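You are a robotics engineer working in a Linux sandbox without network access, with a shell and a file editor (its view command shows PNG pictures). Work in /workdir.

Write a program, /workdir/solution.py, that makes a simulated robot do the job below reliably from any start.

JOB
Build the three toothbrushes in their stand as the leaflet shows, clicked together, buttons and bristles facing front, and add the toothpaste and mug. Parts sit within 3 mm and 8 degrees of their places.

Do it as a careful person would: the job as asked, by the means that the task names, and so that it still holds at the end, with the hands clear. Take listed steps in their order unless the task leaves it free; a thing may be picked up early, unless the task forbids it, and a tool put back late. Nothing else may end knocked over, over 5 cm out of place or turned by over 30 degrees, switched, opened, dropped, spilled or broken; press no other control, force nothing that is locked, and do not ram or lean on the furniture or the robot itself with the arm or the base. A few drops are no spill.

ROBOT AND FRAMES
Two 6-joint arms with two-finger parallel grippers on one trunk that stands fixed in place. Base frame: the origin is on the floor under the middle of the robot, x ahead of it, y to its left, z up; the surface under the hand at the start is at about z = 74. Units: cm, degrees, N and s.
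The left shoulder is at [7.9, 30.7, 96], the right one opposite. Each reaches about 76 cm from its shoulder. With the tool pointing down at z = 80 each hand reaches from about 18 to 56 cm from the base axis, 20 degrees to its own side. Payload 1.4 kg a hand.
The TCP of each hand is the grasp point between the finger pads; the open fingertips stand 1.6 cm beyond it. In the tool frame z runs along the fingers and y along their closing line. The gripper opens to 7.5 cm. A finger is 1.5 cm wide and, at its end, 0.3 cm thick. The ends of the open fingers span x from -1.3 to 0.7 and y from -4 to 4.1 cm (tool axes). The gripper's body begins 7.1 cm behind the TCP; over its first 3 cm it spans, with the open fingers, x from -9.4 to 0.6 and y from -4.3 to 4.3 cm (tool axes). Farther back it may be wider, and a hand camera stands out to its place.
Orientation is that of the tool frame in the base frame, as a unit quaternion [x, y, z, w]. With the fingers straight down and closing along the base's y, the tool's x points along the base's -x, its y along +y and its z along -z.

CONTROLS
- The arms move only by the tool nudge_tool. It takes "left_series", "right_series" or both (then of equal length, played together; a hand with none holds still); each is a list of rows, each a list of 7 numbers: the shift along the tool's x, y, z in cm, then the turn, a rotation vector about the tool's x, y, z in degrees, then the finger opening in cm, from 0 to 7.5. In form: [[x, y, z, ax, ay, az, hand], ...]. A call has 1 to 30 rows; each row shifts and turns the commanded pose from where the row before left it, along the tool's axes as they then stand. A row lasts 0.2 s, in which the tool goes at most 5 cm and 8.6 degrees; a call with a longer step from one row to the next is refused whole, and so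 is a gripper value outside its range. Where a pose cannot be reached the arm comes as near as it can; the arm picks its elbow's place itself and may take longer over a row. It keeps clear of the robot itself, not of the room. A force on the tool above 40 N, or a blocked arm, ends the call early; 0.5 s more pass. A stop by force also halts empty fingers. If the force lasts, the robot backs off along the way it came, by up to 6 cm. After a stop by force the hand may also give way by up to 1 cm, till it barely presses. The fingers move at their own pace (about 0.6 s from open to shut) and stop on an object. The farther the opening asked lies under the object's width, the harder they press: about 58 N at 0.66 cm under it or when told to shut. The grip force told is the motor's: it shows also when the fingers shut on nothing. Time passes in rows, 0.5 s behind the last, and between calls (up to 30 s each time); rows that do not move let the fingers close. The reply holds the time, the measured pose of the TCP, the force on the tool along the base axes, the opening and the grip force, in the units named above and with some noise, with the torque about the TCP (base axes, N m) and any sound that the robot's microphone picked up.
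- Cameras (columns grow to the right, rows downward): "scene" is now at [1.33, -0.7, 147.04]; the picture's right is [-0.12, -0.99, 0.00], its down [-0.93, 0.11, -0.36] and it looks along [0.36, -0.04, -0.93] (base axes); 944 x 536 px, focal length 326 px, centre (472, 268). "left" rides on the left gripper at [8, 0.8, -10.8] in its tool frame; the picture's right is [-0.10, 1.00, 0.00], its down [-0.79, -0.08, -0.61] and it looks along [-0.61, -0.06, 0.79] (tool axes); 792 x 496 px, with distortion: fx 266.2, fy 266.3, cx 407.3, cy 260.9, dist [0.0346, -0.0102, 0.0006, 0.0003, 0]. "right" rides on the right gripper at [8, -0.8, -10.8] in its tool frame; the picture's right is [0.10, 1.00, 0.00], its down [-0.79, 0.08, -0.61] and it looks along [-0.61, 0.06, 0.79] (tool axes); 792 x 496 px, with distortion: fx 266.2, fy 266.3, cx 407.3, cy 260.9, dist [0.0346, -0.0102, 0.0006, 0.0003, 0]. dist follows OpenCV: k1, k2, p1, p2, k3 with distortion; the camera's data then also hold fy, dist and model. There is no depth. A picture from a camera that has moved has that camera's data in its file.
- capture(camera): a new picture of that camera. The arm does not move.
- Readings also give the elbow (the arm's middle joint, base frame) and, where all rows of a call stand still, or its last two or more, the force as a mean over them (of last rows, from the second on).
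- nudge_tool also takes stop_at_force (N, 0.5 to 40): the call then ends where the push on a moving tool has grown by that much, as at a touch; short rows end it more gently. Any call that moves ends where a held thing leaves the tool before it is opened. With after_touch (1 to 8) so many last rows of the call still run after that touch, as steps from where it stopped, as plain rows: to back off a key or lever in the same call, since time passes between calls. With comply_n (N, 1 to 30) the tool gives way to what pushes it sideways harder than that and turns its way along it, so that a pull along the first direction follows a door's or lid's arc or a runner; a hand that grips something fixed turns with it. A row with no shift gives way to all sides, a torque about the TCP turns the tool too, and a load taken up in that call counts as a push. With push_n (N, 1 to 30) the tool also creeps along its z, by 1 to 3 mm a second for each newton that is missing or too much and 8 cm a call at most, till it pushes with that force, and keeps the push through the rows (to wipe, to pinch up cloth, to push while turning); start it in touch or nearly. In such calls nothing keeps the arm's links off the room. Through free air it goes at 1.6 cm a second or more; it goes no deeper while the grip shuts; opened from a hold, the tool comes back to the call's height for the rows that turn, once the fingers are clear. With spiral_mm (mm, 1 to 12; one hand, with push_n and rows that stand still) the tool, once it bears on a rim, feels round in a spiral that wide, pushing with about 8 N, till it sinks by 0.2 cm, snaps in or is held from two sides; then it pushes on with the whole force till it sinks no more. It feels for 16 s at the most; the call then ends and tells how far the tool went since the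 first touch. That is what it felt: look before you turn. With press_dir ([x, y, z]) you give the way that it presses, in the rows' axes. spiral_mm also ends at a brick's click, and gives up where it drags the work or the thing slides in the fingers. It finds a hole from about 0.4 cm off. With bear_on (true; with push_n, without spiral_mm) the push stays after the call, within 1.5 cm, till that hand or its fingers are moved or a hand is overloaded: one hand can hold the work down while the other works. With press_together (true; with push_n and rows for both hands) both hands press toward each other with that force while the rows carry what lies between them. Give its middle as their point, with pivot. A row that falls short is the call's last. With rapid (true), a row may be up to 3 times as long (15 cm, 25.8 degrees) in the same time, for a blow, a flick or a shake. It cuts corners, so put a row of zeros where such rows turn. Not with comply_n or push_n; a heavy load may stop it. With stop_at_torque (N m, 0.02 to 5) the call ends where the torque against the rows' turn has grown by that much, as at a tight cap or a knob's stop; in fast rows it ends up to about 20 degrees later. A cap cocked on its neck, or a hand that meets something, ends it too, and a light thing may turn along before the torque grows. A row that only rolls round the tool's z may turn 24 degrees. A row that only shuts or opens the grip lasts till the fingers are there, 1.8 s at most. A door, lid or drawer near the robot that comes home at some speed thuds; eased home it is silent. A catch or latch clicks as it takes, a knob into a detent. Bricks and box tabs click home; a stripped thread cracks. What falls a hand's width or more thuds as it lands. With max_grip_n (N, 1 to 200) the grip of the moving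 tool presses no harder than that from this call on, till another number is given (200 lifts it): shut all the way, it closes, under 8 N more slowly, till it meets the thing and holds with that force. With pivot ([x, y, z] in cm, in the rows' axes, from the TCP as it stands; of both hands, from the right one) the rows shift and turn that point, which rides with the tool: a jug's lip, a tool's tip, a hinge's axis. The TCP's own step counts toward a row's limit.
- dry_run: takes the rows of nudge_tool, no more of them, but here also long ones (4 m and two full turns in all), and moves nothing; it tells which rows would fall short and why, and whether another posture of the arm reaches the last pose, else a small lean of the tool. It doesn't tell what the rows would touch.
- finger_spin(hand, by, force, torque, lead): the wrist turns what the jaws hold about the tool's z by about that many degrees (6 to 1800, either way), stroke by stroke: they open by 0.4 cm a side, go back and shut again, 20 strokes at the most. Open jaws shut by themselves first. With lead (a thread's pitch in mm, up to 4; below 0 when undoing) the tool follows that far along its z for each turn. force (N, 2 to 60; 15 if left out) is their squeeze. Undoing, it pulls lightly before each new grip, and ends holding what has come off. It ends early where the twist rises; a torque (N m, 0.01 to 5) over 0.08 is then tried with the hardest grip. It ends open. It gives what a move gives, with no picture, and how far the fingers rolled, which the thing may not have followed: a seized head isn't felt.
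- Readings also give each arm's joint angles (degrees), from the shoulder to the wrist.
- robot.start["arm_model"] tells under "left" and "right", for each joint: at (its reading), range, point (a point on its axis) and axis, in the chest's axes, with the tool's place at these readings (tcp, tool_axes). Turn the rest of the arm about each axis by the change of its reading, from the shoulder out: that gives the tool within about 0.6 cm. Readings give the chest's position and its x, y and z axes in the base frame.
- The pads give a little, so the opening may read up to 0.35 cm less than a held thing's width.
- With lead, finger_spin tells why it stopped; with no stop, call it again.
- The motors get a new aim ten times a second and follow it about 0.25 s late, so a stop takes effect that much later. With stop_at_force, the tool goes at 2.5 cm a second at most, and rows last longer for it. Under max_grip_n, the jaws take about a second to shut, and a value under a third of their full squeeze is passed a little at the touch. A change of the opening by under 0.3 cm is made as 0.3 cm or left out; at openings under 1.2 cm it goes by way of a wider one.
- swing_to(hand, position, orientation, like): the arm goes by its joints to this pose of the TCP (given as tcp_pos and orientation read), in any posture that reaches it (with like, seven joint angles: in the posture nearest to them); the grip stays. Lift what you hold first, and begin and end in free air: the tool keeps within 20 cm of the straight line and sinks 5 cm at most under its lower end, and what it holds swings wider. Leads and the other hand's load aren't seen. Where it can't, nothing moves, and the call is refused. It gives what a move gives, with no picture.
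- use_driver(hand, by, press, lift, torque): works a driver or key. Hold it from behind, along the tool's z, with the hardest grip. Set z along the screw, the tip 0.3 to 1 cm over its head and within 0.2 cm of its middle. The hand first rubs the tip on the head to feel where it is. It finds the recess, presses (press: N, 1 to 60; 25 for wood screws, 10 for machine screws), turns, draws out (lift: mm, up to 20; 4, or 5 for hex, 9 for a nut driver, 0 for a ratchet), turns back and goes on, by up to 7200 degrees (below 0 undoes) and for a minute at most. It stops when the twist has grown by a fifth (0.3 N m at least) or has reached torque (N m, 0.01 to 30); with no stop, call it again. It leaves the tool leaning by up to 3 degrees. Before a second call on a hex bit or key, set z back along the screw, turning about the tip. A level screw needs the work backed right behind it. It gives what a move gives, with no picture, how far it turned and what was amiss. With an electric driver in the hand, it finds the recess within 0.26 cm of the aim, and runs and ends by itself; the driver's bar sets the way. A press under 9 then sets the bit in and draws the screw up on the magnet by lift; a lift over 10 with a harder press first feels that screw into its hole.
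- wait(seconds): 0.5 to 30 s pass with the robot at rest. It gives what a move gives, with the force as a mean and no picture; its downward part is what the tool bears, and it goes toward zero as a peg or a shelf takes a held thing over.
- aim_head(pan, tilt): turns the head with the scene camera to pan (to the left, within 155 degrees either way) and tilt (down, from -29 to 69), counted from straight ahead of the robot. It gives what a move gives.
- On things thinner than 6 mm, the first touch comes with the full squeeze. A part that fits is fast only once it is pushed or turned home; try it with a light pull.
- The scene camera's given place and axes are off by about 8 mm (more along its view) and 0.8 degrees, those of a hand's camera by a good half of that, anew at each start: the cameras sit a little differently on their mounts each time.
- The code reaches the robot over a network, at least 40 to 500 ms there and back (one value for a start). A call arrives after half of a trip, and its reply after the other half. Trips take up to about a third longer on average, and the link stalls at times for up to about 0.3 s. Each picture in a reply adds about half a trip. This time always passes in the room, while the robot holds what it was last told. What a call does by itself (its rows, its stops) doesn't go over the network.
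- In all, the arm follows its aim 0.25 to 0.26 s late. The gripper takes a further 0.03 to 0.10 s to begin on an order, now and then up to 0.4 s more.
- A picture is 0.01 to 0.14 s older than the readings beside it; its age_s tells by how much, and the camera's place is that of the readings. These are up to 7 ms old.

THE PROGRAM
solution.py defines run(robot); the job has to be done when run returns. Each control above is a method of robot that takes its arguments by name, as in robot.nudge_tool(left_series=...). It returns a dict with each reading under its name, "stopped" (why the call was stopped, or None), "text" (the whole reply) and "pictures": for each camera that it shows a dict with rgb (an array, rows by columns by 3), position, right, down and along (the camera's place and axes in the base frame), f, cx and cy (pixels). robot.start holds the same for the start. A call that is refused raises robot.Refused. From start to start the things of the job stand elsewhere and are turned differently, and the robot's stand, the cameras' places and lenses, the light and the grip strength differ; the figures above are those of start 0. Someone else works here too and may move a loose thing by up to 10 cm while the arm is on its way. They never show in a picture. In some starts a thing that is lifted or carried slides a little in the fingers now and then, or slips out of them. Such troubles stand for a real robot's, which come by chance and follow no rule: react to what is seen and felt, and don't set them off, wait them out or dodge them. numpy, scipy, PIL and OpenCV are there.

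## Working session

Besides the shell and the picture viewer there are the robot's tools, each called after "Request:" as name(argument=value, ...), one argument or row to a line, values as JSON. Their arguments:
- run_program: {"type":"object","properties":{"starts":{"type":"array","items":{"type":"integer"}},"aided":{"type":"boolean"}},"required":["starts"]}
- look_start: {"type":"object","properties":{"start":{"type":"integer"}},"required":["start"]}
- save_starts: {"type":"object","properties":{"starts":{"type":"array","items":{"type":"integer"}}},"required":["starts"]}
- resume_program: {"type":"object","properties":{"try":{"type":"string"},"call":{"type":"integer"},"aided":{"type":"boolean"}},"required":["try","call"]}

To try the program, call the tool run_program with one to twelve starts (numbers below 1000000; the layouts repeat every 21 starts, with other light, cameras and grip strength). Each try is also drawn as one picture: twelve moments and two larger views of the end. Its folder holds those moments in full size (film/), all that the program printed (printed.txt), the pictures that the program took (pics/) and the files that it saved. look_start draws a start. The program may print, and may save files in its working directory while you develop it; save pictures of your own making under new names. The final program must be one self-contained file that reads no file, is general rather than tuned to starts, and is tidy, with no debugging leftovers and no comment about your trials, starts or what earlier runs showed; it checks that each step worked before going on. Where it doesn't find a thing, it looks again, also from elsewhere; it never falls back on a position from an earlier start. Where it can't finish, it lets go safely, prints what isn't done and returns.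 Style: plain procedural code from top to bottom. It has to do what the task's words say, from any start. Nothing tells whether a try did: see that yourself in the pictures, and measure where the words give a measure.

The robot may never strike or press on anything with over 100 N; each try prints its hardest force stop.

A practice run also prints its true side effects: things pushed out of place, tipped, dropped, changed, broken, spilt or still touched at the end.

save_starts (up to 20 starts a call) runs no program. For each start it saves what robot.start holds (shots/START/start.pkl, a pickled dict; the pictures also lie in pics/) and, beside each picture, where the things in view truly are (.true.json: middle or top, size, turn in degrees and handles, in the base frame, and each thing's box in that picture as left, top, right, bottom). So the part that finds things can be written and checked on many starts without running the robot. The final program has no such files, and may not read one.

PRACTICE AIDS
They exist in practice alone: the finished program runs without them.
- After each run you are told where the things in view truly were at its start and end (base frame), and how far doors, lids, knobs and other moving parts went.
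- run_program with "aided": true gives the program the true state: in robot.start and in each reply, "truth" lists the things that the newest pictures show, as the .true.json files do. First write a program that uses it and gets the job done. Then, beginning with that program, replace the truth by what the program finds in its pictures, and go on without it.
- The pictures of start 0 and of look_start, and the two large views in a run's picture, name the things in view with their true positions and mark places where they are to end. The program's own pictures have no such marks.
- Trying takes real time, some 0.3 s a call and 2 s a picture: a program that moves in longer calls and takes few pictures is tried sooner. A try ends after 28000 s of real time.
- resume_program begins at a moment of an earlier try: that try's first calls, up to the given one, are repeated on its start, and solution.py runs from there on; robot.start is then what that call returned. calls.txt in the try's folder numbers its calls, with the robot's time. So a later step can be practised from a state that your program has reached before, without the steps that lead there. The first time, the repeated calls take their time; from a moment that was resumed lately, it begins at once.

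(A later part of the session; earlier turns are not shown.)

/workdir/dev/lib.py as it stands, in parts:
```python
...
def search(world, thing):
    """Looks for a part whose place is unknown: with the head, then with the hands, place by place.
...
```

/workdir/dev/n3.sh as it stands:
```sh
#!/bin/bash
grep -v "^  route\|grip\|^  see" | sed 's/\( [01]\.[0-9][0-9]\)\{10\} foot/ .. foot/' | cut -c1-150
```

```bash
cd /workdir/dev; cat > t78.py <<'E'
from lg import *
import re,collections
g=collections.defaultdict(list)
for d in sorted(glob.glob('/workdir/runs/029*')+glob.glob('/workdir/runs/034*')):
    N=open(d+'/notes.txt').read()
    for blk in N.split('\n== ')[1:]:
        name=blk.split(' ')[0]
        if not name.startswith('head') or 'PRESS True' not in blk: continue
        ys=re.findall(r'\n  load .* t(\d+) y(-?\d+)',blk);f=re.search(r'FINAL %s True .* y(-?\d+)'%name,N)
        p=re.search(r'PRESS True calls (\d) foot \[(.*?)\]',blk)
        if ys and f: g['stop' if 'stopped in row' in blk else 'free',int(p[1])].append(f"{int(ys[-1][1])}>{int(f[1])}"+(f"(t{ys[-1][0]})" if int(ys[-1][0])>2 else ''))
for k in sorted(g): print(k,' '.join(g[k]))
E
python3 t78.py; awk '/^== head.t left/{f=1;print;next} /^==/{f=0} f' ../runs/034_start97/notes.txt | ./n3.sh | head -24;  awk '/^== tube/{f=1} f' ../runs/034_start100/notes.txt | grep -v FINAL| ./n3.sh | head -34
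```

```text
('free', 3) 1>0 0>0 -1>0 1>0 1>1 0>0 0>0 -1>-1 -1>-1 1>1 0>0 -1>-1 0>0 -2>-2 0>1 0>0 0>0 -1>-2 -1>-1 -4>-4 0>-1 0>0 -2>-2 -1>-1 -1>-1 3>3 -1>-1 2>3 0>0 -1>0 0>0 -1>-1 0>1 1>1 0>0 1>1 -1>0 1>0 -1>-1 -2>-1 -1>0 1>0 0>0 3>2
('free', 4) -1>-1 3>3 0>-1 1>1
('stop', 2) 0>0 -1>0 0>1 0>0
('stop', 3) -1>0 -1>-1 -1>-1 0>0 -1>-1 0>0 0>1 2>2 -1>-1 0>0(t7) -1>0
('stop', 4) -2>-9(t9)
== head.t left head -60 pitch 50 cost 3.3   call 282
  load 291 w 0.94 1.00 foot [-0.03 -0.09  0.1 ] rot [ 0.49  0.1  -0.  ] |true [-1.    1.32 -0.25] z76.2 t1 y6
  load 294 w 0.94 0.97 foot [-0.05 -0.01  0.02] rot [-0.14  0.14 -0.  ] |true [-0.    1.21  0.1 ] z91.1 t1 y6
  seat 1.00 0.91 base [ 0.11 -0.22] foot [ 0.15 -0.22  1.6 ]
  load 296 w 0.94 0.97 foot [-0.04  0.01  0.01] rot [ 0.13  0.09 -0.  ] |true [-0.09  1.1   0.06] z90.3 t1 y5
  seat 0.89 0.96 base [ 0.16 -0.14] foot [-0.04  0.26  0.76]
  SINK 298 1.5 aim [ 0.08  0.14 -0.06] from [-0.03  0.24  1.51] end [ 0.11 -0.07 -0.19] 
  SINK 299 1.5 aim [ 0.08  0.14 -0.49] from [ 0.11 -0.07 -0.19] end [ 0.15 -0.04 -0.21] 
   # 302 TEXT ['stopped in row 7 (left hand): the arm was blocked; the commanded pose is now the measured one']
   # 303 TEXT ['stopped in row 6 (left hand): the force on the tool passed its limit at 45 N (the readings are from after the stop); the commanded pos
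  PRESS False calls 5 foot [ 1.42 -2.42  8.33]
  load 307 w 0.94 0.93 foot [-0.    0.01  0.11] rot [-0.2   0.17  0.03] |true [0.19 1.38 0.59] z88.8 t16 y6
  seat 1.00 0.79 base [-0.09 -0.23] foot [ 2.99 -3.89 -0.76]
  load 309 w 0.94 1.00 foot [-0.04  0.    0.02] rot [-0.15  0.1  -0.  ] |true [-0.1   1.59  0.13] z90.0 t1 y6
  seat 0.93 0.94 base [ 0.22 -0.24] foot [0.3  0.14 0.37]
  SINK 311 1.5 aim [ 0.14  0.09 -0.06] from [-0.    0.09  1.3 ] end [-0.47 -0.23 -1.39] 
  SINK 313 1.5 aim [-0.2   0.08 -0.06] from [-0.21  0.11  0.69] end [-0.79 -0.18 -1.23] 
  SINK 315 1.5 aim [ 0.48  0.1  -0.06] from [0.31 0.11 1.42] end [ 0.64  0.11 -0.12] 
  SINK 316 1.5 aim [ 0.48  0.1  -0.42] from [ 0.64  0.11 -0.12] end [ 0.08 -0.21 -1.64] 
  SINK 318 1.5 aim [-0.09  0.25 -0.06] from [-0.08  0.23  1.13] end [-0.56  0.   -1.11] 
  SINK 319 1.5 aim [-0.09  0.26 -1.4 ] from [-0.56  0.   -1.11] end [-0.42 -0.09 -2.45] 
  SINK 321 1.5 aim [-0.08 -0.09 -0.06] from [ 0.03 -0.07  1.09] end [-0.5  -0.47 -1.27] 
  load 323 w 0.91 1.00 foot [-0.05  0.   -0.  ] rot [-0.14  0.11  0.  ] |true [-0.13  1.56  0.13] z91.1 t2 y4
  seat 1.00 0.97 base [ 0.21 -0.45] foot [ 0.76 -0.78  1.6 ]
== tube.b left head 11 pitch 20 cost 7.4  relay [26.  6.] tilt 0 call 345
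   # 353 TEXT ['stopped in row 7 (left hand): the held thing left the tool; the commanded pose is now the measured one']
  LOAD GONE 354 0.0
  TAKE FAILED width 0.0
  END False placed False
  STALL tube.b 1
  SEARCH tube.b
  RELOCATE 359 tube.b True [63.16 41.96 80.3 ] tilt 0 to -62 |true [ 4.68  3.48 -5.  ] z72.5 t95 y35
  INSPECT 364 tube.b True [68.27 45.44 75.6 ] tilt 94 to 34 |true [-0.48  0.08 -0.3 ] z72.5 t95 y-1
== tube.b left head 34 pitch 26 cost 16.5 FALLEN rel 120 level 1.4 open 5.2 relay [36.37 35.91] tilt 90 call 365
  TAKE FAILED width 5.25
  END False placed False
  STALL tube.b 2
== mug.y left head -21 pitch 20 cost 0.0   call 372
  load 379 w 5.45 0.97 foot [-0.03  0.    0.05] rot [ 0.03 -0.13 -0.  ] |true [-0.21 -0.01 -0.15] z76.0 t1
   # 381 TEXT ['stopped in row 6 (left hand): the held thing left the tool; the commanded pose is now the measured one']
  ROUTE 382 6 top 23.9 gaps [3.01 0.98 0.98]
  LOAD GONE 385 0.0
  END True placed False
  SEARCH mug.y
  RELOCATE 389 mug.y True [50.41 23.45 78.25] tilt 0 to 58 |true [-0.19  0.09 -0.05] z74.0 t0
  INSPECT 395 mug.y True [50.38 23.37 78.25] tilt 0 to 0 |true [-0.16  0.17 -0.05] z74.0 t0
== mug.y left head -23 pitch 20 cost 0.0   call 396
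  load 404 w 5.54 0.96 foot [-0.04 -0.02  0.01] rot [-0.08 -0.16  0.  ] |true [-0.16  0.08 -0.09] z76.3 t1
  load 408 w 5.54 0.93 foot [-0.02  0.    0.03] rot [ 0.01 -0.1  -0.  ] |true [-0.1   0.12 -0.15] z78.5 t1
  seat 1.00 base [ 0.19 -0.05] foot [-0.03 -0.14  1.8 ]
  load 410 w 5.54 0.93 foot [-0.01  0.    0.02] rot [ 0.02 -0.1  -0.  ] |true [-0.07  0.02 -0.18] z77.4 t0
  seat 0.99 base [ 0.2  -0.02] foot [0.02 0.02 0.72]
  SINK 412 1.5 aim [ 0.08  0.1  -0.19] from [0.13 0.18 1.02] end [-0.09  0.1  -0.81] 
  SINK 413 1.5 aim [ 0.08  0.1  -1.11] from [-0.09  0.1  -0.81] end [-0.12  0.13 -1.69] 
  SINK 414 0.5 aim [ 0.01  0.11 -1.99] from [-0.12  0.13 -1.69] end [ 0.07  0.07 -1.8 ] 
  home 417
  END True placed True
== tube.b left head 33 pitch 26 cost 19.5 FALLEN rel 120 level 1.4 open 5.2 relay [36.37 35.91] tilt 90 call 418
```

```bash
cd /workdir/dev; ls; wc -l src/*.py; cat src/00_head.py src/10_geometry.py src/20_shapes.py
```

```text
__pycache__
_st.py
a.png
b.png
ba.py
baf.py
build.py
cal.py
dry2.pkl
dump.py
dv.py
e1.py
e10.py
e11.py
e12.py
e2.py
e3.py
e4.py
e5.py
e6.py
e7.py
e8.py
e9.py
ed.py
ex.py
fits.pkl
hooks.py
k.py
keep_solution.py
kin.py
lg.py
lib.py
log.py
m.py
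mkres.py
mont.py
mont0.png
mont18.png
mont9.png
n.sh
n2.sh
n3.sh
o1
o1.txt
o2
o2.txt
o3
p
p6
restore.py
shape.pkl
src
src_022
src_026
src_029
t1.py
t10.py
t11.py
t12.py
t13.py
t14.py
t15.py
t16.py
t17.py
t18.py
t19.py
t2.py
t20.py
t20b.py
t20c.py
t21.py
t22.py
t23.py
t24.py
t25.py
t26.py
t27.py
t28.py
t29.py
t3.py
t30.py
t31.py
t32.py
t33.py
t34.py
t35.py
t36.py
t37.py
t38.py
t39.py
t4.py
t40.py
t41.py
t42.py
t43.py
t44.py
t45.py
t46.py
t47.py
t48.py
t49.py
t5.py
t50.py
t51.py
t52.py
t53.py
t54.py
t55.py
t56.py
t57.py
t58.py
t59.py
t6.py
t60.py
t61.py
t62.py
t63.py
t64.py
t65.py
t66.py
t67.py
t68.py
t7.py
t70.py
t71.py
t72.py
t73.py
t74.py
t75.py
t76.py
t77.py
t78.py
t8.py
t9.py
v.py
x1.py
x10.pkl
x10.py
x2.py
x3.py
x4.py
x5.py
x6.py
x7.py
x8.py
x9.py
y1.py
y2.py
   92 src/00_head.py
  125 src/10_geometry.py
   86 src/20_shapes.py
  220 src/30_vision.py
  126 src/40_arm.py
  257 src/50_scene.py
   96 src/60_plan.py
  166 src/61_legs.py
  131 src/70_sight.py
  227 src/75_survey.py
  338 src/80_work.py
   97 src/90_run.py
 1961 total
"""Builds three toothbrushes in their stand and adds the toothpaste and the mug.

Units are cm, degrees and N. Poses are 4 x 4 matrices; a thing's own frame has its origin in
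the middle of its foot, z up along its axis and its front toward -y.
"""
import cv2
import numpy as np
from numpy.linalg import inv, norm
from scipy.ndimage import minimum_filter1d
from scipy.optimize import least_squares
from scipy.sparse.csgraph import dijkstra
from scipy.spatial import ConvexHull
from scipy.spatial.transform import Rotation

TABLE = 74.0

# The robot's body: the trunk's radius and two corners of the shelf that carries the arms.
TRUNK_RADIUS, SHELF = 11.0, np.array([[-50, -42.3, 0], [17.6, 42.3, 85.4]])

# The arms.
SIDE = {"left": 1, "right": -1}
ARM_BASE = {"left": np.array([6.0, 30, 96]), "right": np.array([6.0, -30, 96])}
UPPER_ARM, UPPER_ARM_RADIUS, FOREARM, WRIST_LINK = 26.4, 6.5, np.array([24.5, 0, 6]), 7.4
WRIST_CENTRE = np.array([-4.4, 0, -16.63])
FINGERS_DOWN = np.diag([-1.0, 1, -1, 1])
JOINT_RANGE = np.array([[-110, -60, 22, -88, -88, -118], [110, 118, 155, 88, 88, 118]])
STIFFNESS = np.radians([75, 75, 75, 10, 10, 10])
FRICTION = np.array([0.15, 0.35, -0.3, 0.2, 0.2, 0.2])
MODEL_SPREAD = np.repeat([3.5, 3.5, 1.0, 1.0, 0.5, 0.5], 3)
PARKED = {"left": np.array([60.0, 0, 95, 80, 0, 0]), "right": np.array([-60.0, 0, 95, 80, 0, 0])}

# Colours: direction from grey in the plane of log(red / green) and log(blue / green), how far
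# the direction may stray, and the least distance from grey.
HUES = {"teal": (183, 17, 0.35), "blue": (157, 16, 0.22), "purple": (59, 28, 0.3),
        "green": (228, 24, 0.3), "yellow": (277, 10, 0.55), "orange": (300, 12, 0.78)}
WOOD_TINT = np.array([0.29, -0.31])
EDGE_BLUR = 0.3

# The stand and what goes into it.
BRUSH_HOLES = {"teal": (-13.5, 0.4), "purple": (-7.2, 0.4), "orange": (-0.9, 0.4)}
TUBE_HOLE, MUG_HOLE = (5.4, 0.4), (12.5, 0.0)
STAND_TOP, HOLE_FLOOR, BOARD_TOP = 2.8, 0.8, 0.77
PEG_ROWS, PEG_PITCH = {"motor": 3.5, "head": -3.5}, 6.5
PEG_SIZES = {"motor": (0, 0, 1.65, 0.9), "head": (0, 0, 2.6, 0.25)}
SLABS = ("stand", "board", "block")
TURN_PERIOD = {"motor": 360, "head": 360, "tube": 180}
MARK_HEIGHTS = {"motor": 4.2, "head": 6.8, "tube": 11.0}

# Each thing as a rounded box: half its length and width without the rounding, its height, the rounding.
SIZES = {"stand": (17, 4.25, 2.8, 0), "board": (9.35, 5.92, 0.8, 0), "block": (7.5, 2, 1.8, 0),
         "sleeve": (0, 0, 4.8, 1.2), "battery": (0, 0, 4.9, 0.7), "motor": (0, 0, 10.4, 1.25),
         "head": (0, 0.3, 7.5, 0.7), "mug": (0, 0, 8.5, 2.8), "tube": (0.7, 0, 12.6, 1.6),
         "leaflet": (21.5, 0.2, 30, 0)}
LEAFLET_LEAN = 24

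# For each part: the height of the grip over its foot, its width there and the grip's force; then
# the height of its foot over the table where it is clear of its seat, where it meets the seat's
# rim, where it has surely entered, where the hand lets go and where it is home.
HANDLING = ("grip", "width", "force", "hover", "rim", "entered", "release", "home")
PARTS = {"sleeve": (3.7, 2.4, 200, 3.6, 2.8, 2.5, 1.2, 0.8),
         "battery": (4.1, 1.4, 200, 6.35, 5.56, 5.2, 3.6, 1.2),
         "motor": (5.4, 2.45, 200, 6.7, 5.56, 5.28, 4.8, 4.8),
         "head": (3.15, 1.05, 200, 16.0, 15.2, 14.9, 13.25, 13.25),
         "mug": (7.0, 5.6, 25, 3.6, 2.8, 2.3, 0.7, 0.8),
         "tube": (11.0, 1.3, 18, 3.6, 2.8, 2.1, 0.7, 0.8)}
GOES_ON = {"battery": "sleeve", "motor": "sleeve", "head": "motor"}
STEPS = (["sleeve"], ["battery"], ["motor"], ["head"], ["mug", "tube"])

# Grips: the hand's pitch against a part's axis, and the heights at which a fallen part may be held.
PITCHES = (0, 10, 20, 30, 37, 44, 50, 54, 58, 62)
FALLEN_PITCHES = (52, 57, 62, 75, 90, 105, 120)
FALLEN_GRIPS = {"sleeve": (1.5, 2.5, 3.4), "battery": (1.5, 2.6, 3.6), "motor": (2, 3.5, 5, 6.5),
                "head": (1.2, 2.1, 3), "mug": (2.5, 4.5, 6.5), "tube": (1.5, 4, 5.5)}
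LIFT, RELAY_COST, TUBE_SQUEEZE = 3.0, 5, 0.89

# How far a part may have slid down and swung in the fingers, and the spread around each guess.
SLIPS = [(0, 0), (0.7, 0), (1.4, 0), (2.1, 0), (0, 8), (0, -8), (0, 16), (0, -16), (0, 24), (0, -24)]
SLIP_SPREAD = (0.15, 0.15, 0.35, 3, 3, 1)

# Where a part is tried over its seat, round by round (along the hand's heading and across it),
# and the pushes that follow each other until it clicks.
FEELS = 0.17 * np.array([[(0, 0), (-1, 0), (1, 0), (-0.3, 0.9), (-0.3, -0.9)],
                         [(0, 0), (-2, 0), (2, 0), (-1.3, 1), (-1.3, -1)],
                         [(-0.5, 0), (-3, 0), (0.7, 1.1), (0.7, -1.1), (-2.3, 0)]]) - [0.09, 0]
TUBE_FEELS = 0.15 * np.array([(0.3, 0), (0, 0), (0.7, 0), (-0.7, 0), (0, 1), (0, -1), (1.7, 0), (-1.7, 0)])[:, None]
PUSHES = (25, 33, 42, 50)

# A brush head that sinks this far under a light push is beside its shaft; other parts are well in.
DEEP = 1.35

# A part is given up after so many steps of work on it, or so many that led nowhere.
MOST_TRIES, MOST_STALLS = 30, 4
# ---------------------------------------------------------------- poses

def spin(axis, degrees):
    """Turns about the x, y or z axis (0, 1, 2) as 4 x 4 matrices."""
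    angle = np.radians(degrees)
    i, j = (axis + 1) % 3, (axis + 2) % 3
    pose = np.zeros(np.shape(angle) + (4, 4)) + np.eye(4)
    pose[..., i, i] = pose[..., j, j] = np.cos(angle)
    pose[..., j, i] = np.sin(angle)
    pose[..., i, j] = -np.sin(angle)
    return pose


def shift(offset):
    offset = np.asarray(offset, float)
    pose = np.zeros(offset.shape[:-1] + (4, 4)) + np.eye(4)
    pose[..., :3, 3] = offset
    return pose


def motion(step):
    """The pose of a shift (cm) followed by a rotation vector (degrees)."""
    pose = shift(step[:3])
    pose[:3, :3] = cv2.Rodrigues(np.radians(np.asarray(step[3:], float)))[0]
    return pose


def step_between(start, end):
    """The shift and rotation vector, in the axes of start, that lead to end."""
    pose = inv(start) @ end
    return np.concatenate([pose[..., :3, 3], Rotation.from_matrix(pose[..., :3, :3]).as_rotvec(degrees=True)], -1)


def carry(pose, points):
    return np.asarray(points) @ np.swapaxes(pose[..., :3, :3], -1, -2) + pose[..., None, :3, 3]


def upright(place, yaw=0.0):
    return shift(place) @ spin(2, yaw)


def lifted(pose, height):
    return shift([0, 0, height]) @ pose


def yaw_of(pose):
    return np.degrees(np.arctan2(pose[1, 0], pose[0, 0]))


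def tilt_of(pose):
    return np.degrees(np.arccos(np.clip(pose[2, 2], -1, 1)))


def wrap(degrees, period=360):
    return (degrees + period / 2) % period - period / 2


def unit(vectors):
    return vectors / (norm(vectors, axis=-1, keepdims=True) + 1e-12)


def slopes(function, at, size=1e-3):
    """A function's value and its Jacobian."""
    value = function(at)
    return value, np.stack([function(at + size * e) - value for e in np.eye(len(at))], -1) / size


# ---------------------------------------------------------------- the arms' geometry

def links(hand, joints):
    """Poses of the elbow, the wrist's first joint, the wrist's link at its centre and the tool."""
    q = np.moveaxis(np.asarray(joints, float), -1, 0)
    elbow = shift(ARM_BASE[hand]) @ spin(2, q[0]) @ shift([2, 0, 0]) @ spin(1, q[1]) @ shift([0, 0, UPPER_ARM])
    knuckle = elbow @ spin(1, q[2] - 90) @ shift(FOREARM)
    wrist = knuckle @ spin(1, q[3] - 90) @ shift([0, 0, -WRIST_LINK])
    return elbow, knuckle, wrist, wrist @ spin(0, q[4]) @ spin(2, q[5]) @ FINGERS_DOWN @ shift(-WRIST_CENTRE)


def solve_joints(hand, tool):
    """The joint angles of tool poses; the elbow is straight where the arm is too short."""
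    wrist = carry(tool, [WRIST_CENTRE])[..., 0, :] - ARM_BASE[hand]
    heading = np.degrees(np.arctan2(wrist[..., 1], wrist[..., 0]))
    local = spin(2, -heading) @ tool @ FINGERS_DOWN
    lean = np.arctan2(-local[..., 0, 2], local[..., 2, 2])
    sway = -np.degrees(np.arcsin(np.clip(local[..., 1, 2], -1, 1)))
    rolled = spin(0, -sway) @ spin(1, np.degrees(lean)) @ local
    out = np.hypot(wrist[..., 0], wrist[..., 1]) - 2 - WRIST_LINK * np.sin(lean)
    up = wrist[..., 2] + WRIST_LINK * np.cos(lean)
    fore = norm(FOREARM)
    cosine = (out ** 2 + up ** 2 - UPPER_ARM ** 2 - fore ** 2) / (2 * UPPER_ARM * fore)
    bend = np.arccos(np.clip(cosine, -1, 1))
    shoulder = np.degrees(np.arctan2(out, up) - np.arctan2(fore * np.sin(bend), UPPER_ARM + fore * np.cos(bend)))
    elbow = np.degrees(bend + np.arctan2(FOREARM[2], FOREARM[0]))
    return np.stack([heading, shoulder, elbow, 180 - np.degrees(lean) - shoulder - elbow, sway,
                     np.degrees(np.arctan2(rolled[..., 1, 0], rolled[..., 0, 0]))], -1)


def joint_room(joints):
    """Degrees left to the nearest joint limit."""
    return np.minimum(joints - JOINT_RANGE[0], JOINT_RANGE[1] - joints).min(-1)


def hand_pose(place, yaw, pitch):
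    """The tool at a place, heading along yaw, its fingers raised by pitch from straight down."""
    return shift(place) @ spin(2, yaw) @ spin(1, -np.asarray(pitch)) @ FINGERS_DOWN


def jacobian(hand, joints):
    """Shift (cm) and turn (degrees) of the tool along the base axes for a degree of each joint."""
    tool = links(hand, joints)[3]
    moved = links(hand, joints + 1e-3 * np.eye(6))[3]
    turns = Rotation.from_matrix(moved[:, :3, :3] @ tool[:3, :3].T).as_rotvec(degrees=True)
    return np.c_[moved[:, :3, 3] - tool[:3, 3], turns].T / 1e-3


def read_joints(hand, reply):
    """Joint angles from a reply, sharpened by the finer reading of the tool's pose."""
    told, side = reply[hand + "_joint angles"], SIDE[hand]
    joints = np.array([-side * told[0], told[1], told[3], told[4], side * (told[5] - 90), side * told[6]])
    tool = links(hand, joints)[3]
    turn = Rotation.from_quat(reply[hand + "_orientation"]) * Rotation.from_matrix(tool[:3, :3].T)
    miss = np.r_[reply[hand + "_tcp_pos"] - tool[:3, 3], turn.as_rotvec(degrees=True)]
    weights = np.repeat([6.0, 0.9], 3)
    rows = jacobian(hand, joints) * weights[:, None]
    return joints + np.linalg.solve(rows.T @ rows + np.eye(6), rows.T @ (miss * weights))
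# ---------------------------------------------------------------- shapes, as sets of convex solids

def solid(points, colour, traced=True):
    """The convex hull of points. The outline of a traced solid is looked for in pictures."""
    points = np.asarray(points, float)
    hull = ConvexHull(points)
    faces = hull.equations
    edges, sides = [], []
    for face, (corners, others) in enumerate(zip(hull.simplices, hull.neighbors)):
        for k, other in enumerate(others):
            if other > face and faces[face, :3] @ faces[other, :3] < 1 - 1e-9:
                edges.append(points[np.delete(corners, k)])
                sides.append(faces[[face, other]])
    middle = (points.min(0) + points.max(0)) / 2
    return dict(colour=colour, traced=traced, points=points[hull.vertices], planes=np.unique(faces.round(7), axis=0),
                edges=np.array(edges), sides=np.array(sides), middle=middle, size=norm(points - middle, axis=1).max())


def lathe(profile, centre=(0, 0)):
    """Rings of points around a vertical axis, one for each (height, radius)."""
    angles = np.linspace(0, 2 * np.pi, 40, endpoint=False)
    return np.concatenate([np.c_[centre[0] + radius * np.cos(angles), centre[1] + radius * np.sin(angles),
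                                 np.full(40, height)] for height, radius in profile])


def box(xs, ys, zs):
    return np.array([(x, y, z) for x in xs for y in ys for z in zs])


def hole(centre, radius, height):
    return solid(lathe([(height - 0.01, radius), (height + 0.01, radius)], centre), "shade")


def stand_shape():
    xs, ys = (-17, 17), (-4.25, 4.25)
    shape = [solid(box(xs, ys, (0, STAND_TOP - 0.02)), None, False),
             solid(box(xs, ys, (STAND_TOP - 0.02, STAND_TOP)), "white"),
             hole(TUBE_HOLE, 1.66, STAND_TOP), hole(MUG_HOLE, 2.86, STAND_TOP)]
    for colour, (x, y) in BRUSH_HOLES.items():
        shape.append(hole((x, y), 1.26, STAND_TOP))
        shape.append(solid(box((x - 1.4, x + 1.4), (-4.27, -2.19), (STAND_TOP - 0.01, STAND_TOP + 0.02)), colour))
        shape.append(solid(box((x - 1.4, x + 1.4), (-4.27, -4.2), (0.5, STAND_TOP)), colour, False))
    return shape


def part_shape(kind, colour):
    if kind == "sleeve":
        return [solid(lathe([(0, 1.03), (0.17, 1.195), (4, 1.195)]), colour),
                solid(lathe([(4, 0.97), (4.76, 0.97)]), "white"), hole((0, 0), 0.745, 4.76)]
    if kind == "battery":
        return [solid(lathe([(0, 0.645), (0.05, 0.695), (3.85, 0.695)]), colour),
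                solid(lathe([(3.85, 0.695), (4.86, 0.695)]), "white")]
    if kind == "motor":
        return [solid(lathe([(0, 1.24), (1.3, 1.25), (5.55, 1.215), (8.41, 0.875)]), colour),
                solid(lathe([(8.41, 0.245), (10.28, 0.245), (10.4, 0.14)]), "steel"),
                solid(box((-0.39, 0.39), (-1.32, -1.1), (3.32, 4.98)), "white")]
    if kind == "head":
        disc = carry(shift([0, 0, 6.8]) @ spin(0, 90), lathe([(-0.32, 0.68), (0.21, 0.68), (1.09, 0.605)]))
        return [solid(lathe([(0, 0.688), (2.1, 0.615), (4.4, 0.385)]), colour),
                solid(lathe([(4.4, 0.385), (6.25, 0.335)]), colour), solid(disc, "white")]
    if kind == "tube":
        sections = ((2.58, 1.52, 1.52), (6.15, 1.81, 1.35), (8.65, 2.09, 0.85), (11.15, 2.37, 0.34), (12.65, 2.4, 0.06))
        rings = [lathe([(height, 1)]) * [x, y, 1] for height, x, y in sections]
        return [*(solid(np.r_[low, high], colour) for low, high in zip(rings, rings[1:])),
                solid(lathe([(0, 1.43), (0.17, 1.6), (2.5, 1.6), (2.58, 1.53)]), "white")]
    if kind == "mug":
        return [solid(lathe([(0, 2.55), (0.25, 2.8), (8.49, 2.8)]), colour), hole((0, 0), 2.58, 8.49)]
    x, y, height, _ = SIZES[kind]
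    return [solid(box((-x, x), (-y, y), (0, height)), colour)]


def hand_shape(opening):
    """The fingers and the gripper's body in the tool frame."""
    shape = [solid(box((-9.4, 0.6), (-4.8, 4.8), (-12, -7.1)), "black", False)]
    joint = [(0.53, 0, -0.6), (0.53, 0.56, -0.6), (-2.5, 0, -0.6), (-2.5, 0.36, -0.6)]
    tip = np.r_[box((0.35, -0.79), (0, 0.31), (1.6,)), joint]
    root = np.r_[joint, [(0.7, 2.4, -4), (0.7, 2.7, -7.1), (0.7, 0.2, -7.1), (-9.4, 0.2, -7.1), (-9.4, 1.5, -7.1)]]
    for side in (1, -1):
        shape.append(solid((tip + [0, opening / 2, 0]) * [1, side, 1], "black"))
        shape.append(solid((root + [0, opening / 2, 0]) * [1, side, 1], "black", False))
    return shape


def shadow_shape(opening):
    """The gap between the fingers, where a held part is too dark to make out."""
    return [solid(np.concatenate([piece["points"] for piece in hand_shape(opening)[1:]]), None, False)]
```

```bash
cd /workdir/dev; cat src/40_arm.py src/50_scene.py
```

```text
# ---------------------------------------------------------------- driving an arm

def new_arm(robot, hand):
    """An arm's state. Its model holds the errors of its six joints, its base and its tool."""
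    joints = read_joints(hand, robot.start)
    mount = inv(links(hand, joints)[3]) @ camera_pose(robot.start["pictures"][hand])
    return dict(robot=robot, hand=hand, joints=joints, aim=joints, lag=np.zeros(6), opening=7.5, width=7.5,
                adrift=False, clicked=False, ready=False, leg=None, load=None, told_mount=mount, mount=mount,
                wood=None, sights=[], model=np.zeros(18), doubt=np.diag(MODEL_SPREAD ** 2))


def base_error(arm, model):
    return shift(ARM_BASE[arm["hand"]]) @ motion(model[6:12]) @ shift(-ARM_BASE[arm["hand"]])


def tool_at(arm, joints=None, model=None):
    """Where the tool truly is at these joint readings."""
    joints, model = arm["joints"] if joints is None else joints, arm["model"] if model is None else model
    return base_error(arm, model) @ links(arm["hand"], joints + model[:6])[3] @ motion(model[12:])


def joints_for(arm, tool):
    """The joint readings at which the tool truly has this pose."""
    model = arm["model"]
    return solve_joints(arm["hand"], inv(base_error(arm, model)) @ tool @ inv(motion(model[12:]))) - model[:6]


def rows_through(hand, aims, rapid):
    """The tool's steps through sets of joint angles; a step that is too long for a row is halved."""
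    poses = links(hand, aims)[3]
    steps = step_between(poses[:-1], poses[1:])
    sizes = np.maximum(norm(steps[:, :3], axis=1) / 4.9, norm(steps[:, 3:], axis=1) / 8.4) / (3 if rapid else 1)
    long = np.flatnonzero(sizes > 1)
    if len(long):
        return rows_through(hand, np.insert(aims, long + 1, (np.array(aims)[long] + np.array(aims)[long + 1]) / 2, 0), rapid)
    return steps


def play(arm, aims, opening=None, **options):
    """Commands a row for each set of joint angles and takes in the readings. Returns whether all rows ran."""
    hand = arm["hand"]
    arm["opening"] = arm["opening"] if opening is None else float(opening)
    rows = [[*step.tolist(), arm["opening"]] for step in rows_through(hand, [arm["aim"], *aims], "rapid" in options)]
    for first in range(0, len(rows), 30):
        reply = arm["robot"].nudge_tool(**{hand + "_series": rows[first:first + 30]}, **options)
        arm.update(joints=read_joints(hand, reply), aim=aims[-1], width=reply[hand + "_grip_width"])
        arm["clicked"] |= "snap" in reply["text"]
        if reply["stopped"] or "out of reach" in reply["text"]:
            arm.update(aim=arm["joints"] + (0 if reply["stopped"] else arm["lag"]), adrift=True)
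            return False
    return True


def anchor(arm):
    """Commands the pose that the arm has: after a stop or a pose out of reach, the command is no longer known."""
    hand, side, q = arm["hand"], SIDE[arm["hand"]], arm["joints"]
    tool = links(hand, q)[3]
    try:
        reply = arm["robot"].swing_to(hand=hand, position=tool[:3, 3].tolist(),
                                      orientation=Rotation.from_matrix(tool[:3, :3]).as_quat().tolist(),
                                      like=np.r_[-side * q[0], q[1], 0, q[2:4], 90 + side * q[4], side * q[5]].tolist())
    except arm["robot"].Refused:
        return
    arm.update(aim=q, joints=read_joints(hand, reply), lag=np.zeros(6), adrift=bool(reply["stopped"]))


def fill_in(hand, corners, strides):
    """Joint angles along straight lines through the corners, starting and stopping gently.

    The strides (cm a row) hold for all lines or are given line by line.
    """
    fine = np.concatenate([*np.linspace(corners[:-1], corners[1:], 20, endpoint=False, axis=1), corners[-1:]])
    poses = links(hand, fine)[3]
    turns = Rotation.from_matrix(np.swapaxes(poses[:-1, :3, :3], 1, 2) @ poses[1:, :3, :3]).magnitude()
    lengths = np.maximum(norm(np.diff(poses[:, :3, 3], axis=0), axis=1), np.degrees(turns) / 1.7)
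    marks = np.r_[0, np.cumsum(lengths / np.repeat(np.broadcast_to(strides, len(corners) - 1), 20) + 1e-9)]
    count = int(marks[-1]) + 4
    paces = np.minimum(np.minimum(np.arange(count) + 0.7, np.arange(count)[::-1] + 0.5), 2.5)
    stops = marks[-1] * np.cumsum(paces) / paces.sum()
    return np.stack([np.interp(stops, marks, column) for column in fine.T], -1)


def glide(arm, corners, strides=4.0, opening=None, settle=False):
    """Moves through joint readings. Returns whether it got to the last.

    Settling shakes the joints' friction out at the end, and so shows how far they lag behind the command.
    """
    aims = fill_in(arm["hand"], np.array([arm["aim"], *(np.array(corners) + arm["lag"])]), strides)
    far = abs(corners[-1] - arm["joints"]).max() > 12
    if settle:
        aims = np.r_[aims, aims[-1] + tremor(np.linspace(3, 0, 9))]
    arrived = play(arm, aims, opening)
    if settle and arrived:
        arm["lag"] = arm["lag"] + (1 if far else 0.5) * (arm["aim"] - arm["joints"] - arm["lag"])
    return arrived


def tremor(sizes):
    """Joint steps to and fro, in multiples of the joints' friction."""
    return np.outer(sizes * (-1) ** np.arange(len(sizes)), FRICTION)


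def set_fingers(arm, opening, force=200):
    return play(arm, [arm["aim"]] * 3, opening, max_grip_n=force)


def slide(arm, tools, stride=2.0, settle=True):
    """Moves the tool along straight lines through some poses."""
    poses = [start @ motion(share * step_between(start, end))
             for start, end in zip([tool_at(arm), *tools], tools) for share in (0, 0.25, 0.5, 0.75, 1)]
    return glide(arm, joints_for(arm, np.array(poses)), stride, None, settle)


def give(arm, force):
    """The joint angles by which the command has to lead for the tool to press down with a force."""
    return -force * jacobian(arm["hand"], arm["joints"] + arm["model"][:6])[2] * np.degrees(0.01) / STIFFNESS


def sink(arm, tool, force=0.0):
    """Lowers the tool to a pose near by and then presses down lightly, trembling so that nothing sticks."""
    drop = tool_at(arm)[2, 3] - tool[2, 3]
    heights = np.r_[np.linspace(drop, 0, 4 + int(abs(drop) / 0.3)), np.zeros(9)]
    forces = force * ramp(np.arange(len(heights))[::-1], 9, 6)
    aims = joints_for(arm, shift(np.outer(heights, [0, 0, 1])) @ tool) + arm["lag"] + np.outer(forces, give(arm, 1))
    sizes = np.r_[np.full(len(heights) - 9, 1.5), 2, 3, 3.5, 3.5, 3.5, 3.5, 2.5, 1.3, 0]
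    return play(arm, aims + tremor(sizes))
# ---------------------------------------------------------------- finding things

def new_thing(kind, colour):
    """A thing's state. A rough pose is good enough to keep clear of the part, but not to grip it."""
    shape = stand_shape() if kind == "stand" else part_shape(kind, colour)
    return dict(zip(HANDLING, PARTS.get(kind, ())), kind=kind, colour=colour, shape=shape, pose=None, rough=False,
                yaw_doubt=0.7 if kind in PEG_ROWS else 180, pegged=kind in PEG_ROWS, placed=False, clicked=False,
                reachable=kind not in STEPS[-1], last_seen=np.array([45, 0, TABLE]), tries=0, stalls=0, misses=[])


def others(world, *left_out):
    """The things whose place is known, but for some."""
    return [thing for thing in world["things"]
            if thing["pose"] is not None and not any(thing is other for other in left_out)]


def in_the_way(world, view, *left_out):
    """What may hide a thing in a picture, as a list of (pose, shape)."""
    return view["robot"] + [(thing["pose"], thing["shape"]) for thing in others(world, world["board"], *left_out)]


def box_gap(local, x, y, height, radius):
    beside = np.hypot(np.maximum(abs(local[..., 0]) - x, 0), np.maximum(abs(local[..., 1]) - y, 0)) - radius
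    beyond = abs(local[..., 2] - height / 2) - height / 2
    return np.hypot(np.maximum(beside, 0), np.maximum(beyond, 0)) + np.minimum(np.maximum(beside, beyond), 0)


def gap_to(thing, points):
    """How far points are from a thing; below 0 inside it."""
    local = (points - thing["pose"][:3, 3]) @ thing["pose"][:3, :3]
    gaps = box_gap(local, *SIZES[thing["kind"]])
    if thing["kind"] == "board":
        local[..., 0] = abs(abs(local[..., 0]) - PEG_PITCH / 2) - PEG_PITCH / 2
        for kind, row in PEG_ROWS.items():
            gaps = np.minimum(gaps, box_gap(local - [0, row, 0], *PEG_SIZES[kind]))
    return gaps


def middle_of(thing, pose=None):
    return carry(thing["pose"] if pose is None else pose, [[0, 0, SIZES[thing["kind"]][2] / 2]])[0]


def fallen(thing):
    return tilt_of(thing["pose"]) > 12


def base_of(world, thing):
    """The part that a part goes into or onto, or None."""
    return next((other for other in world["parts"]
                 if other["kind"] == GOES_ON.get(thing["kind"]) and other["hole"] == thing["hole"]), None)


def seat_of(world, thing):
    """The pose in which a part is to end."""
    hole = {"mug": MUG_HOLE, "tube": TUBE_HOLE}.get(thing["kind"]) or BRUSH_HOLES[thing["hole"]]
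    return world["stand"]["pose"] @ shift([*hole, thing["home"]])


def at_seat(world, thing):
    """Whether a part stands in or on its seat, whichever way it is turned."""
    offset = (thing["pose"] - seat_of(world, thing))[:3, 3]
    return not fallen(thing) and norm(offset[:2]) < 0.9 and abs(offset[2]) < 1


def floors_at(world, thing, place):
    """The heights over the table on which a part may rest at a place."""
    floors = [0] + [SIZES[kind][2] for kind in SLABS
                    if world[kind]["pose"] is not None and gap_to(world[kind], [*place[:2], TABLE + 0.4]) < 1]
    return floors + [thing["home"]] * int(norm(place[:2] - seat_of(world, thing)[:2, 3]) < 2)


def match_patches(view, patches, height, yaws, known):
    """The pose on the table at which a pattern of (colour, x range, y range, weight) fits best."""
    grid = table_grid((10, 105), (-80, 80), 0.5, height)
    rgb = sample(view["rgb"], project(view, grid))
    for thing in known:
        rgb[gap_to(thing, grid) < 1.5] = view["wood"]
    charts = {colour: likeness(rgb, colour, view["wood"]).astype(np.float32) for colour, *_ in patches}
    best = (-1, None)
    for yaw in yaws:
        x, y, _ = np.moveaxis(carry(spin(2, -yaw), table_grid((-28, 28.1), (-28, 28.1), 0.5)), -1, 0)
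        kernels = dict.fromkeys(charts, 0)
        for colour, xs, ys, weight in patches:
            inside = (x > xs[0]) & (x < xs[1]) & (y > ys[0]) & (y < ys[1])
            kernels[colour] = kernels[colour] + weight * inside / inside.sum()
        score = sum(cv2.filter2D(charts[colour], -1, kernels[colour], borderType=cv2.BORDER_CONSTANT)
                    for colour in charts)
        if score.max() > best[0]:
            best = (score.max(), upright([*grid.reshape(-1, 3)[score.argmax(), :2], TABLE], yaw))
    return best


def find_slab(view, thing, known=()):
    """Finds the stand, the peg board or the cell block by its colour and the wood around it."""
    x, y, height, _ = SIZES[thing["kind"]]
    patches = [(thing["colour"], (-x, x), (-y, y), 0.6), ("wood", (-x, x), (y + 1, y + 3), 0.1),
               ("wood", (-x, x), (-y - 3, -y - 1), 0.1), ("wood", (x + 1, x + 3), (-y, y), 0.1),
               ("wood", (-x - 3, -x - 1), (-y, y), 0.1)]
    score, pose = match_patches(view, patches, TABLE + height, range(0, 180, 4), known)
    fits = [fit(view, thing["shape"], pose @ spin(2, turn), [1.5, 1.5, 0.02, 0.02, 0.02, 3], 1.5) for turn in (0, 180)]
    best = max(fits, key=lambda result: result["share"])
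    return best["pose"] if score > 0.55 else None


def find_leaflet(view, known):
    patches = [("white", (-20, 20), (0, 9), 0.5), ("wood", (-20, 20), (-2.5, 0), 0.3),
               ("wood", (-25, -22), (-1, 3), 0.1), ("wood", (22, 25), (-1, 3), 0.1)]
    score, pose = match_patches(view, patches, TABLE, range(-130, -49, 2), known)
    return pose @ spin(0, -LEAFLET_LEAN) if score > 0.6 else None


def find_table(view):
    """The corners (x, y) of the table's top."""
    grid = table_grid((10, 115), (-100, 100), 0.5)
    pixels = project(view, grid)
    wood = (likeness(sample(view["rgb"], pixels), "wood", view["wood"]) > 0.5) & in_picture(view, pixels)
    wood = cv2.morphologyEx(wood.astype(np.uint8), cv2.MORPH_OPEN, np.ones((7, 7)))
    labels = cv2.connectedComponents(wood)[1]
    middle = labels[(abs(grid[..., 1]) < 45) & (labels > 0)]
    return np.percentile(grid[labels == np.bincount(middle).argmax()][:, :2], [0.5, 99.5], axis=0)


def on_table(world, places, margin):
    """Whether places lie that far inside the table's edge and not behind the leaflet."""
    places = np.asarray(places)
    inside = ((places[..., :2] > world["table"][0] + margin) & (places[..., :2] < world["table"][1] - margin)).all(-1)
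    if world["leaflet"]["pose"] is not None:
        foot = world["leaflet"]["pose"] @ spin(0, LEAFLET_LEAN)
        local = (places - foot[:3, 3]) @ foot[:3, :3]
        inside &= (abs(local[..., 0]) > 21 + margin + 0.25 * local[..., 1]) | (local[..., 1] < -margin)
    return inside


def colour_along(view, pose, heights, colour):
    """How well a colour is seen along a pose's axis."""
    pixels = project(view, carry(pose, np.outer(np.linspace(*heights, 8), [0, 0, 1])))
    return likeness(sample(view["rgb"], pixels[None]), colour, view["wood"]).mean()


def pegs_of(board, kind):
    return board @ shift([[x, PEG_ROWS[kind], BOARD_TOP] for x in (-PEG_PITCH, 0, PEG_PITCH)])


def find_pegged(world, view):
    """Finds which way round the board lies, and which motor unit and which brush head stands on which peg."""
    parts = [thing for thing in world["parts"] if thing["pegged"]]
    options = []
    for board in world["board"]["pose"] @ spin(2, [0, 180]):
        poses, total = [], 0
        for thing in parts:
            pegs, heights = pegs_of(board, thing["kind"]), (5, 8) if thing["kind"] == "motor" else (0.5, 3)
            scores = [colour_along(view, peg, heights, thing["colour"]) for peg in pegs]
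            poses.append(pegs[np.argmax(scores)] if max(scores) > 0.15 else None)
            total += max(scores)
        options.append((total, board, poses))
    _, world["board"]["pose"], poses = max(options, key=lambda option: option[0])
    for thing, pose in zip(parts, poses):
        thing["pose"] = pose


def lying(thing, place, heading):
    """The pose of a thing that lies on its front, its middle over a place and its top toward heading."""
    _, _, length, radius = SIZES[thing["kind"]]
    return upright(place + np.array([0, 0, radius]), heading) @ spin(1, 90) @ spin(2, 90) @ shift([0, 0, -length / 2])


def patches_of(world, view, thing):
    """The middles of the patches of a thing's colour that no known thing accounts for."""
    mask = (likeness(view["rgb"], thing["colour"], view["wood"]) > 0.4).astype(np.uint8)
    for other in others(world, thing):
        for piece in other["shape"]:
            corners = carry(other["pose"], piece["points"])
            if piece["colour"] == thing["colour"] and (carry(inv(view["pose"]), corners)[:, 2] > 1).all():
                hull = cv2.convexHull(project(view, corners).round().astype(np.int32))
                cv2.fillConvexPoly(mask, hull, 0)
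                cv2.polylines(mask, [hull], True, 0, 5)
    _, _, stats, middles = cv2.connectedComponentsWithStats(mask)
    order = [number for number in np.argsort(-stats[:, 4]) if number and stats[number, 4] >= 8]
    return [middles[number] for number in order if on_table(world, point_at(view, middles[number], TABLE + 5), -2)][:6]


def guess_poses(world, view, thing):
    """The poses, upright or on its side, that a part may have where a picture shows its colour; the best first."""
    blockers, guesses = in_the_way(world, view, thing), []
    _, _, length, radius = SIZES[thing["kind"]]
    middle = np.mean([piece["middle"][2] for piece in thing["shape"] if piece["colour"] == thing["colour"]])
    yaws = np.arange(0, TURN_PERIOD.get(thing["kind"], 1), 30)
    for pixel in patches_of(world, view, thing):
        for floor in {0, thing["home"], *(SIZES[kind][2] for kind in SLABS)}:
            foot, side = (point_at(view, pixel, TABLE + floor + height) - [0, 0, height] for height in (middle, radius))
            poses = list(upright(foot, yaws)) * (floor in floors_at(world, thing, foot))
            if floor in floors_at(world, thing, side):
                poses += list(lying(thing, side, np.arange(0, 360, 20)) @ shift([0, 0, length / 2 - middle]))
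            reach = int(1.5 * view["focal"][0] / norm(side - view["pose"][:3, 3])) + 1
            for pose in poses:
                line = outline(view, thing["shape"], pose, blockers, 1.5)
                if len(line["points"]) >= 8 and on_table(world, middle_of(thing, pose), -1.5):
                    score = sweep(view, line, reach, 1 + reach // 8, 1 + reach / 12)[1]
                    guesses.append((score * min(1, len(line["points"]) / 25) ** 0.5 + 0.08 * (tilt_of(pose) < 1), pose))
    return [pose for score, pose in sorted(guesses, key=lambda guess: -guess[0]) if score > 0.3]


def find_loose(world, view, thing):
    """Looks for a part all over a picture. Returns its pose or None."""
    for pose in guess_poses(world, view, thing)[:1]:
        return fit(view, thing["shape"], pose, [1.5, 1.5, 0.02, 0.02, 0.02, 10], 1.5, in_the_way(world, view, thing),
                   shift(middle_of(thing, pose)))["pose"]
    return None


def arm_shape(arm):
    """A generous hull of an arm, as a blocker of the head's view."""
    elbow, knuckle, wrist, _ = base_error(arm, arm["model"]) @ links(arm["hand"], arm["joints"] + arm["model"][:6])
    cube, tool = box(*[(-5, 5)] * 3), tool_at(arm)
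    spots = [ARM_BASE[arm["hand"]], elbow[:3, 3], knuckle[:3, 3], wrist[:3, 3], carry(tool, [[-4.4, 0, -10]])[0]]
    hulls = [np.r_[start + cube, end + cube] for start, end in zip(spots, spots[1:])]
    hulls.append(carry(tool, np.r_[box((-2, 2), (-5, 5), (2.5,)), box((-10, 12), (-6, 6), (-14, -7))]))
    return np.eye(4), [solid(points, None, False) for points in hulls]


def scene_view(world):
    picture = world["robot"].capture(camera="scene")["pictures"]["scene"]
    view = make_view(picture, world["scene_error"] @ camera_pose(picture))
    return dict(view, wood=wood_colour(view), robot=[arm_shape(arm) for arm in world["arms"]])


def first_survey(world, view):
    """Finds the table and everything on it. Returns whether the stand is there."""
    stand = world["stand"]
    stand["pose"] = find_slab(view, stand)
    if stand["pose"] is None:
        return False
    seen = fit(view, stand["shape"], stand["pose"], [1, 1, 1, 0.5, 0.5, 1], 0.5)["pose"]
    stand["pose"] = upright([*seen[:2, 3], TABLE], yaw_of(seen))
    world["scene_error"] = stand["pose"] @ inv(seen)
    view["pose"] = world["scene_error"] @ view["pose"]
    world["table"] = find_table(view)
    world["leaflet"]["pose"] = find_leaflet(view, [stand])
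    for name in ("board", "block"):
        world[name]["pose"] = find_slab(view, world[name], [stand])
    if world["board"]["pose"] is not None:
        find_pegged(world, view)
    for thing in world["parts"][::-1]:
        if thing["pose"] is None:
            thing.update(pose=find_loose(world, view, thing), pegged=False, yaw_doubt=180)
            thing["rough"] = thing["pose"] is None or fallen(thing) or thing["pose"][2, 3] > TABLE + 0.4
    return True


def new_world(robot):
    parts = [new_thing(kind, "green" if kind == "battery" else colour) | dict(hole=colour)
             for kind in ("sleeve", "battery", "motor", "head") for colour in BRUSH_HOLES]
    parts += [new_thing("mug", "yellow"), new_thing("tube", "blue")]
    fixed = dict(stand=new_thing("stand", "white"), board=new_thing("board", "grey"),
                 block=new_thing("block", "grey"), leaflet=new_thing("leaflet", "white"))
    return dict(fixed, robot=robot, arms=[new_arm(robot, hand) for hand in SIDE], parts=parts,
                things=[*fixed.values(), *parts], scene_error=np.eye(4))
```

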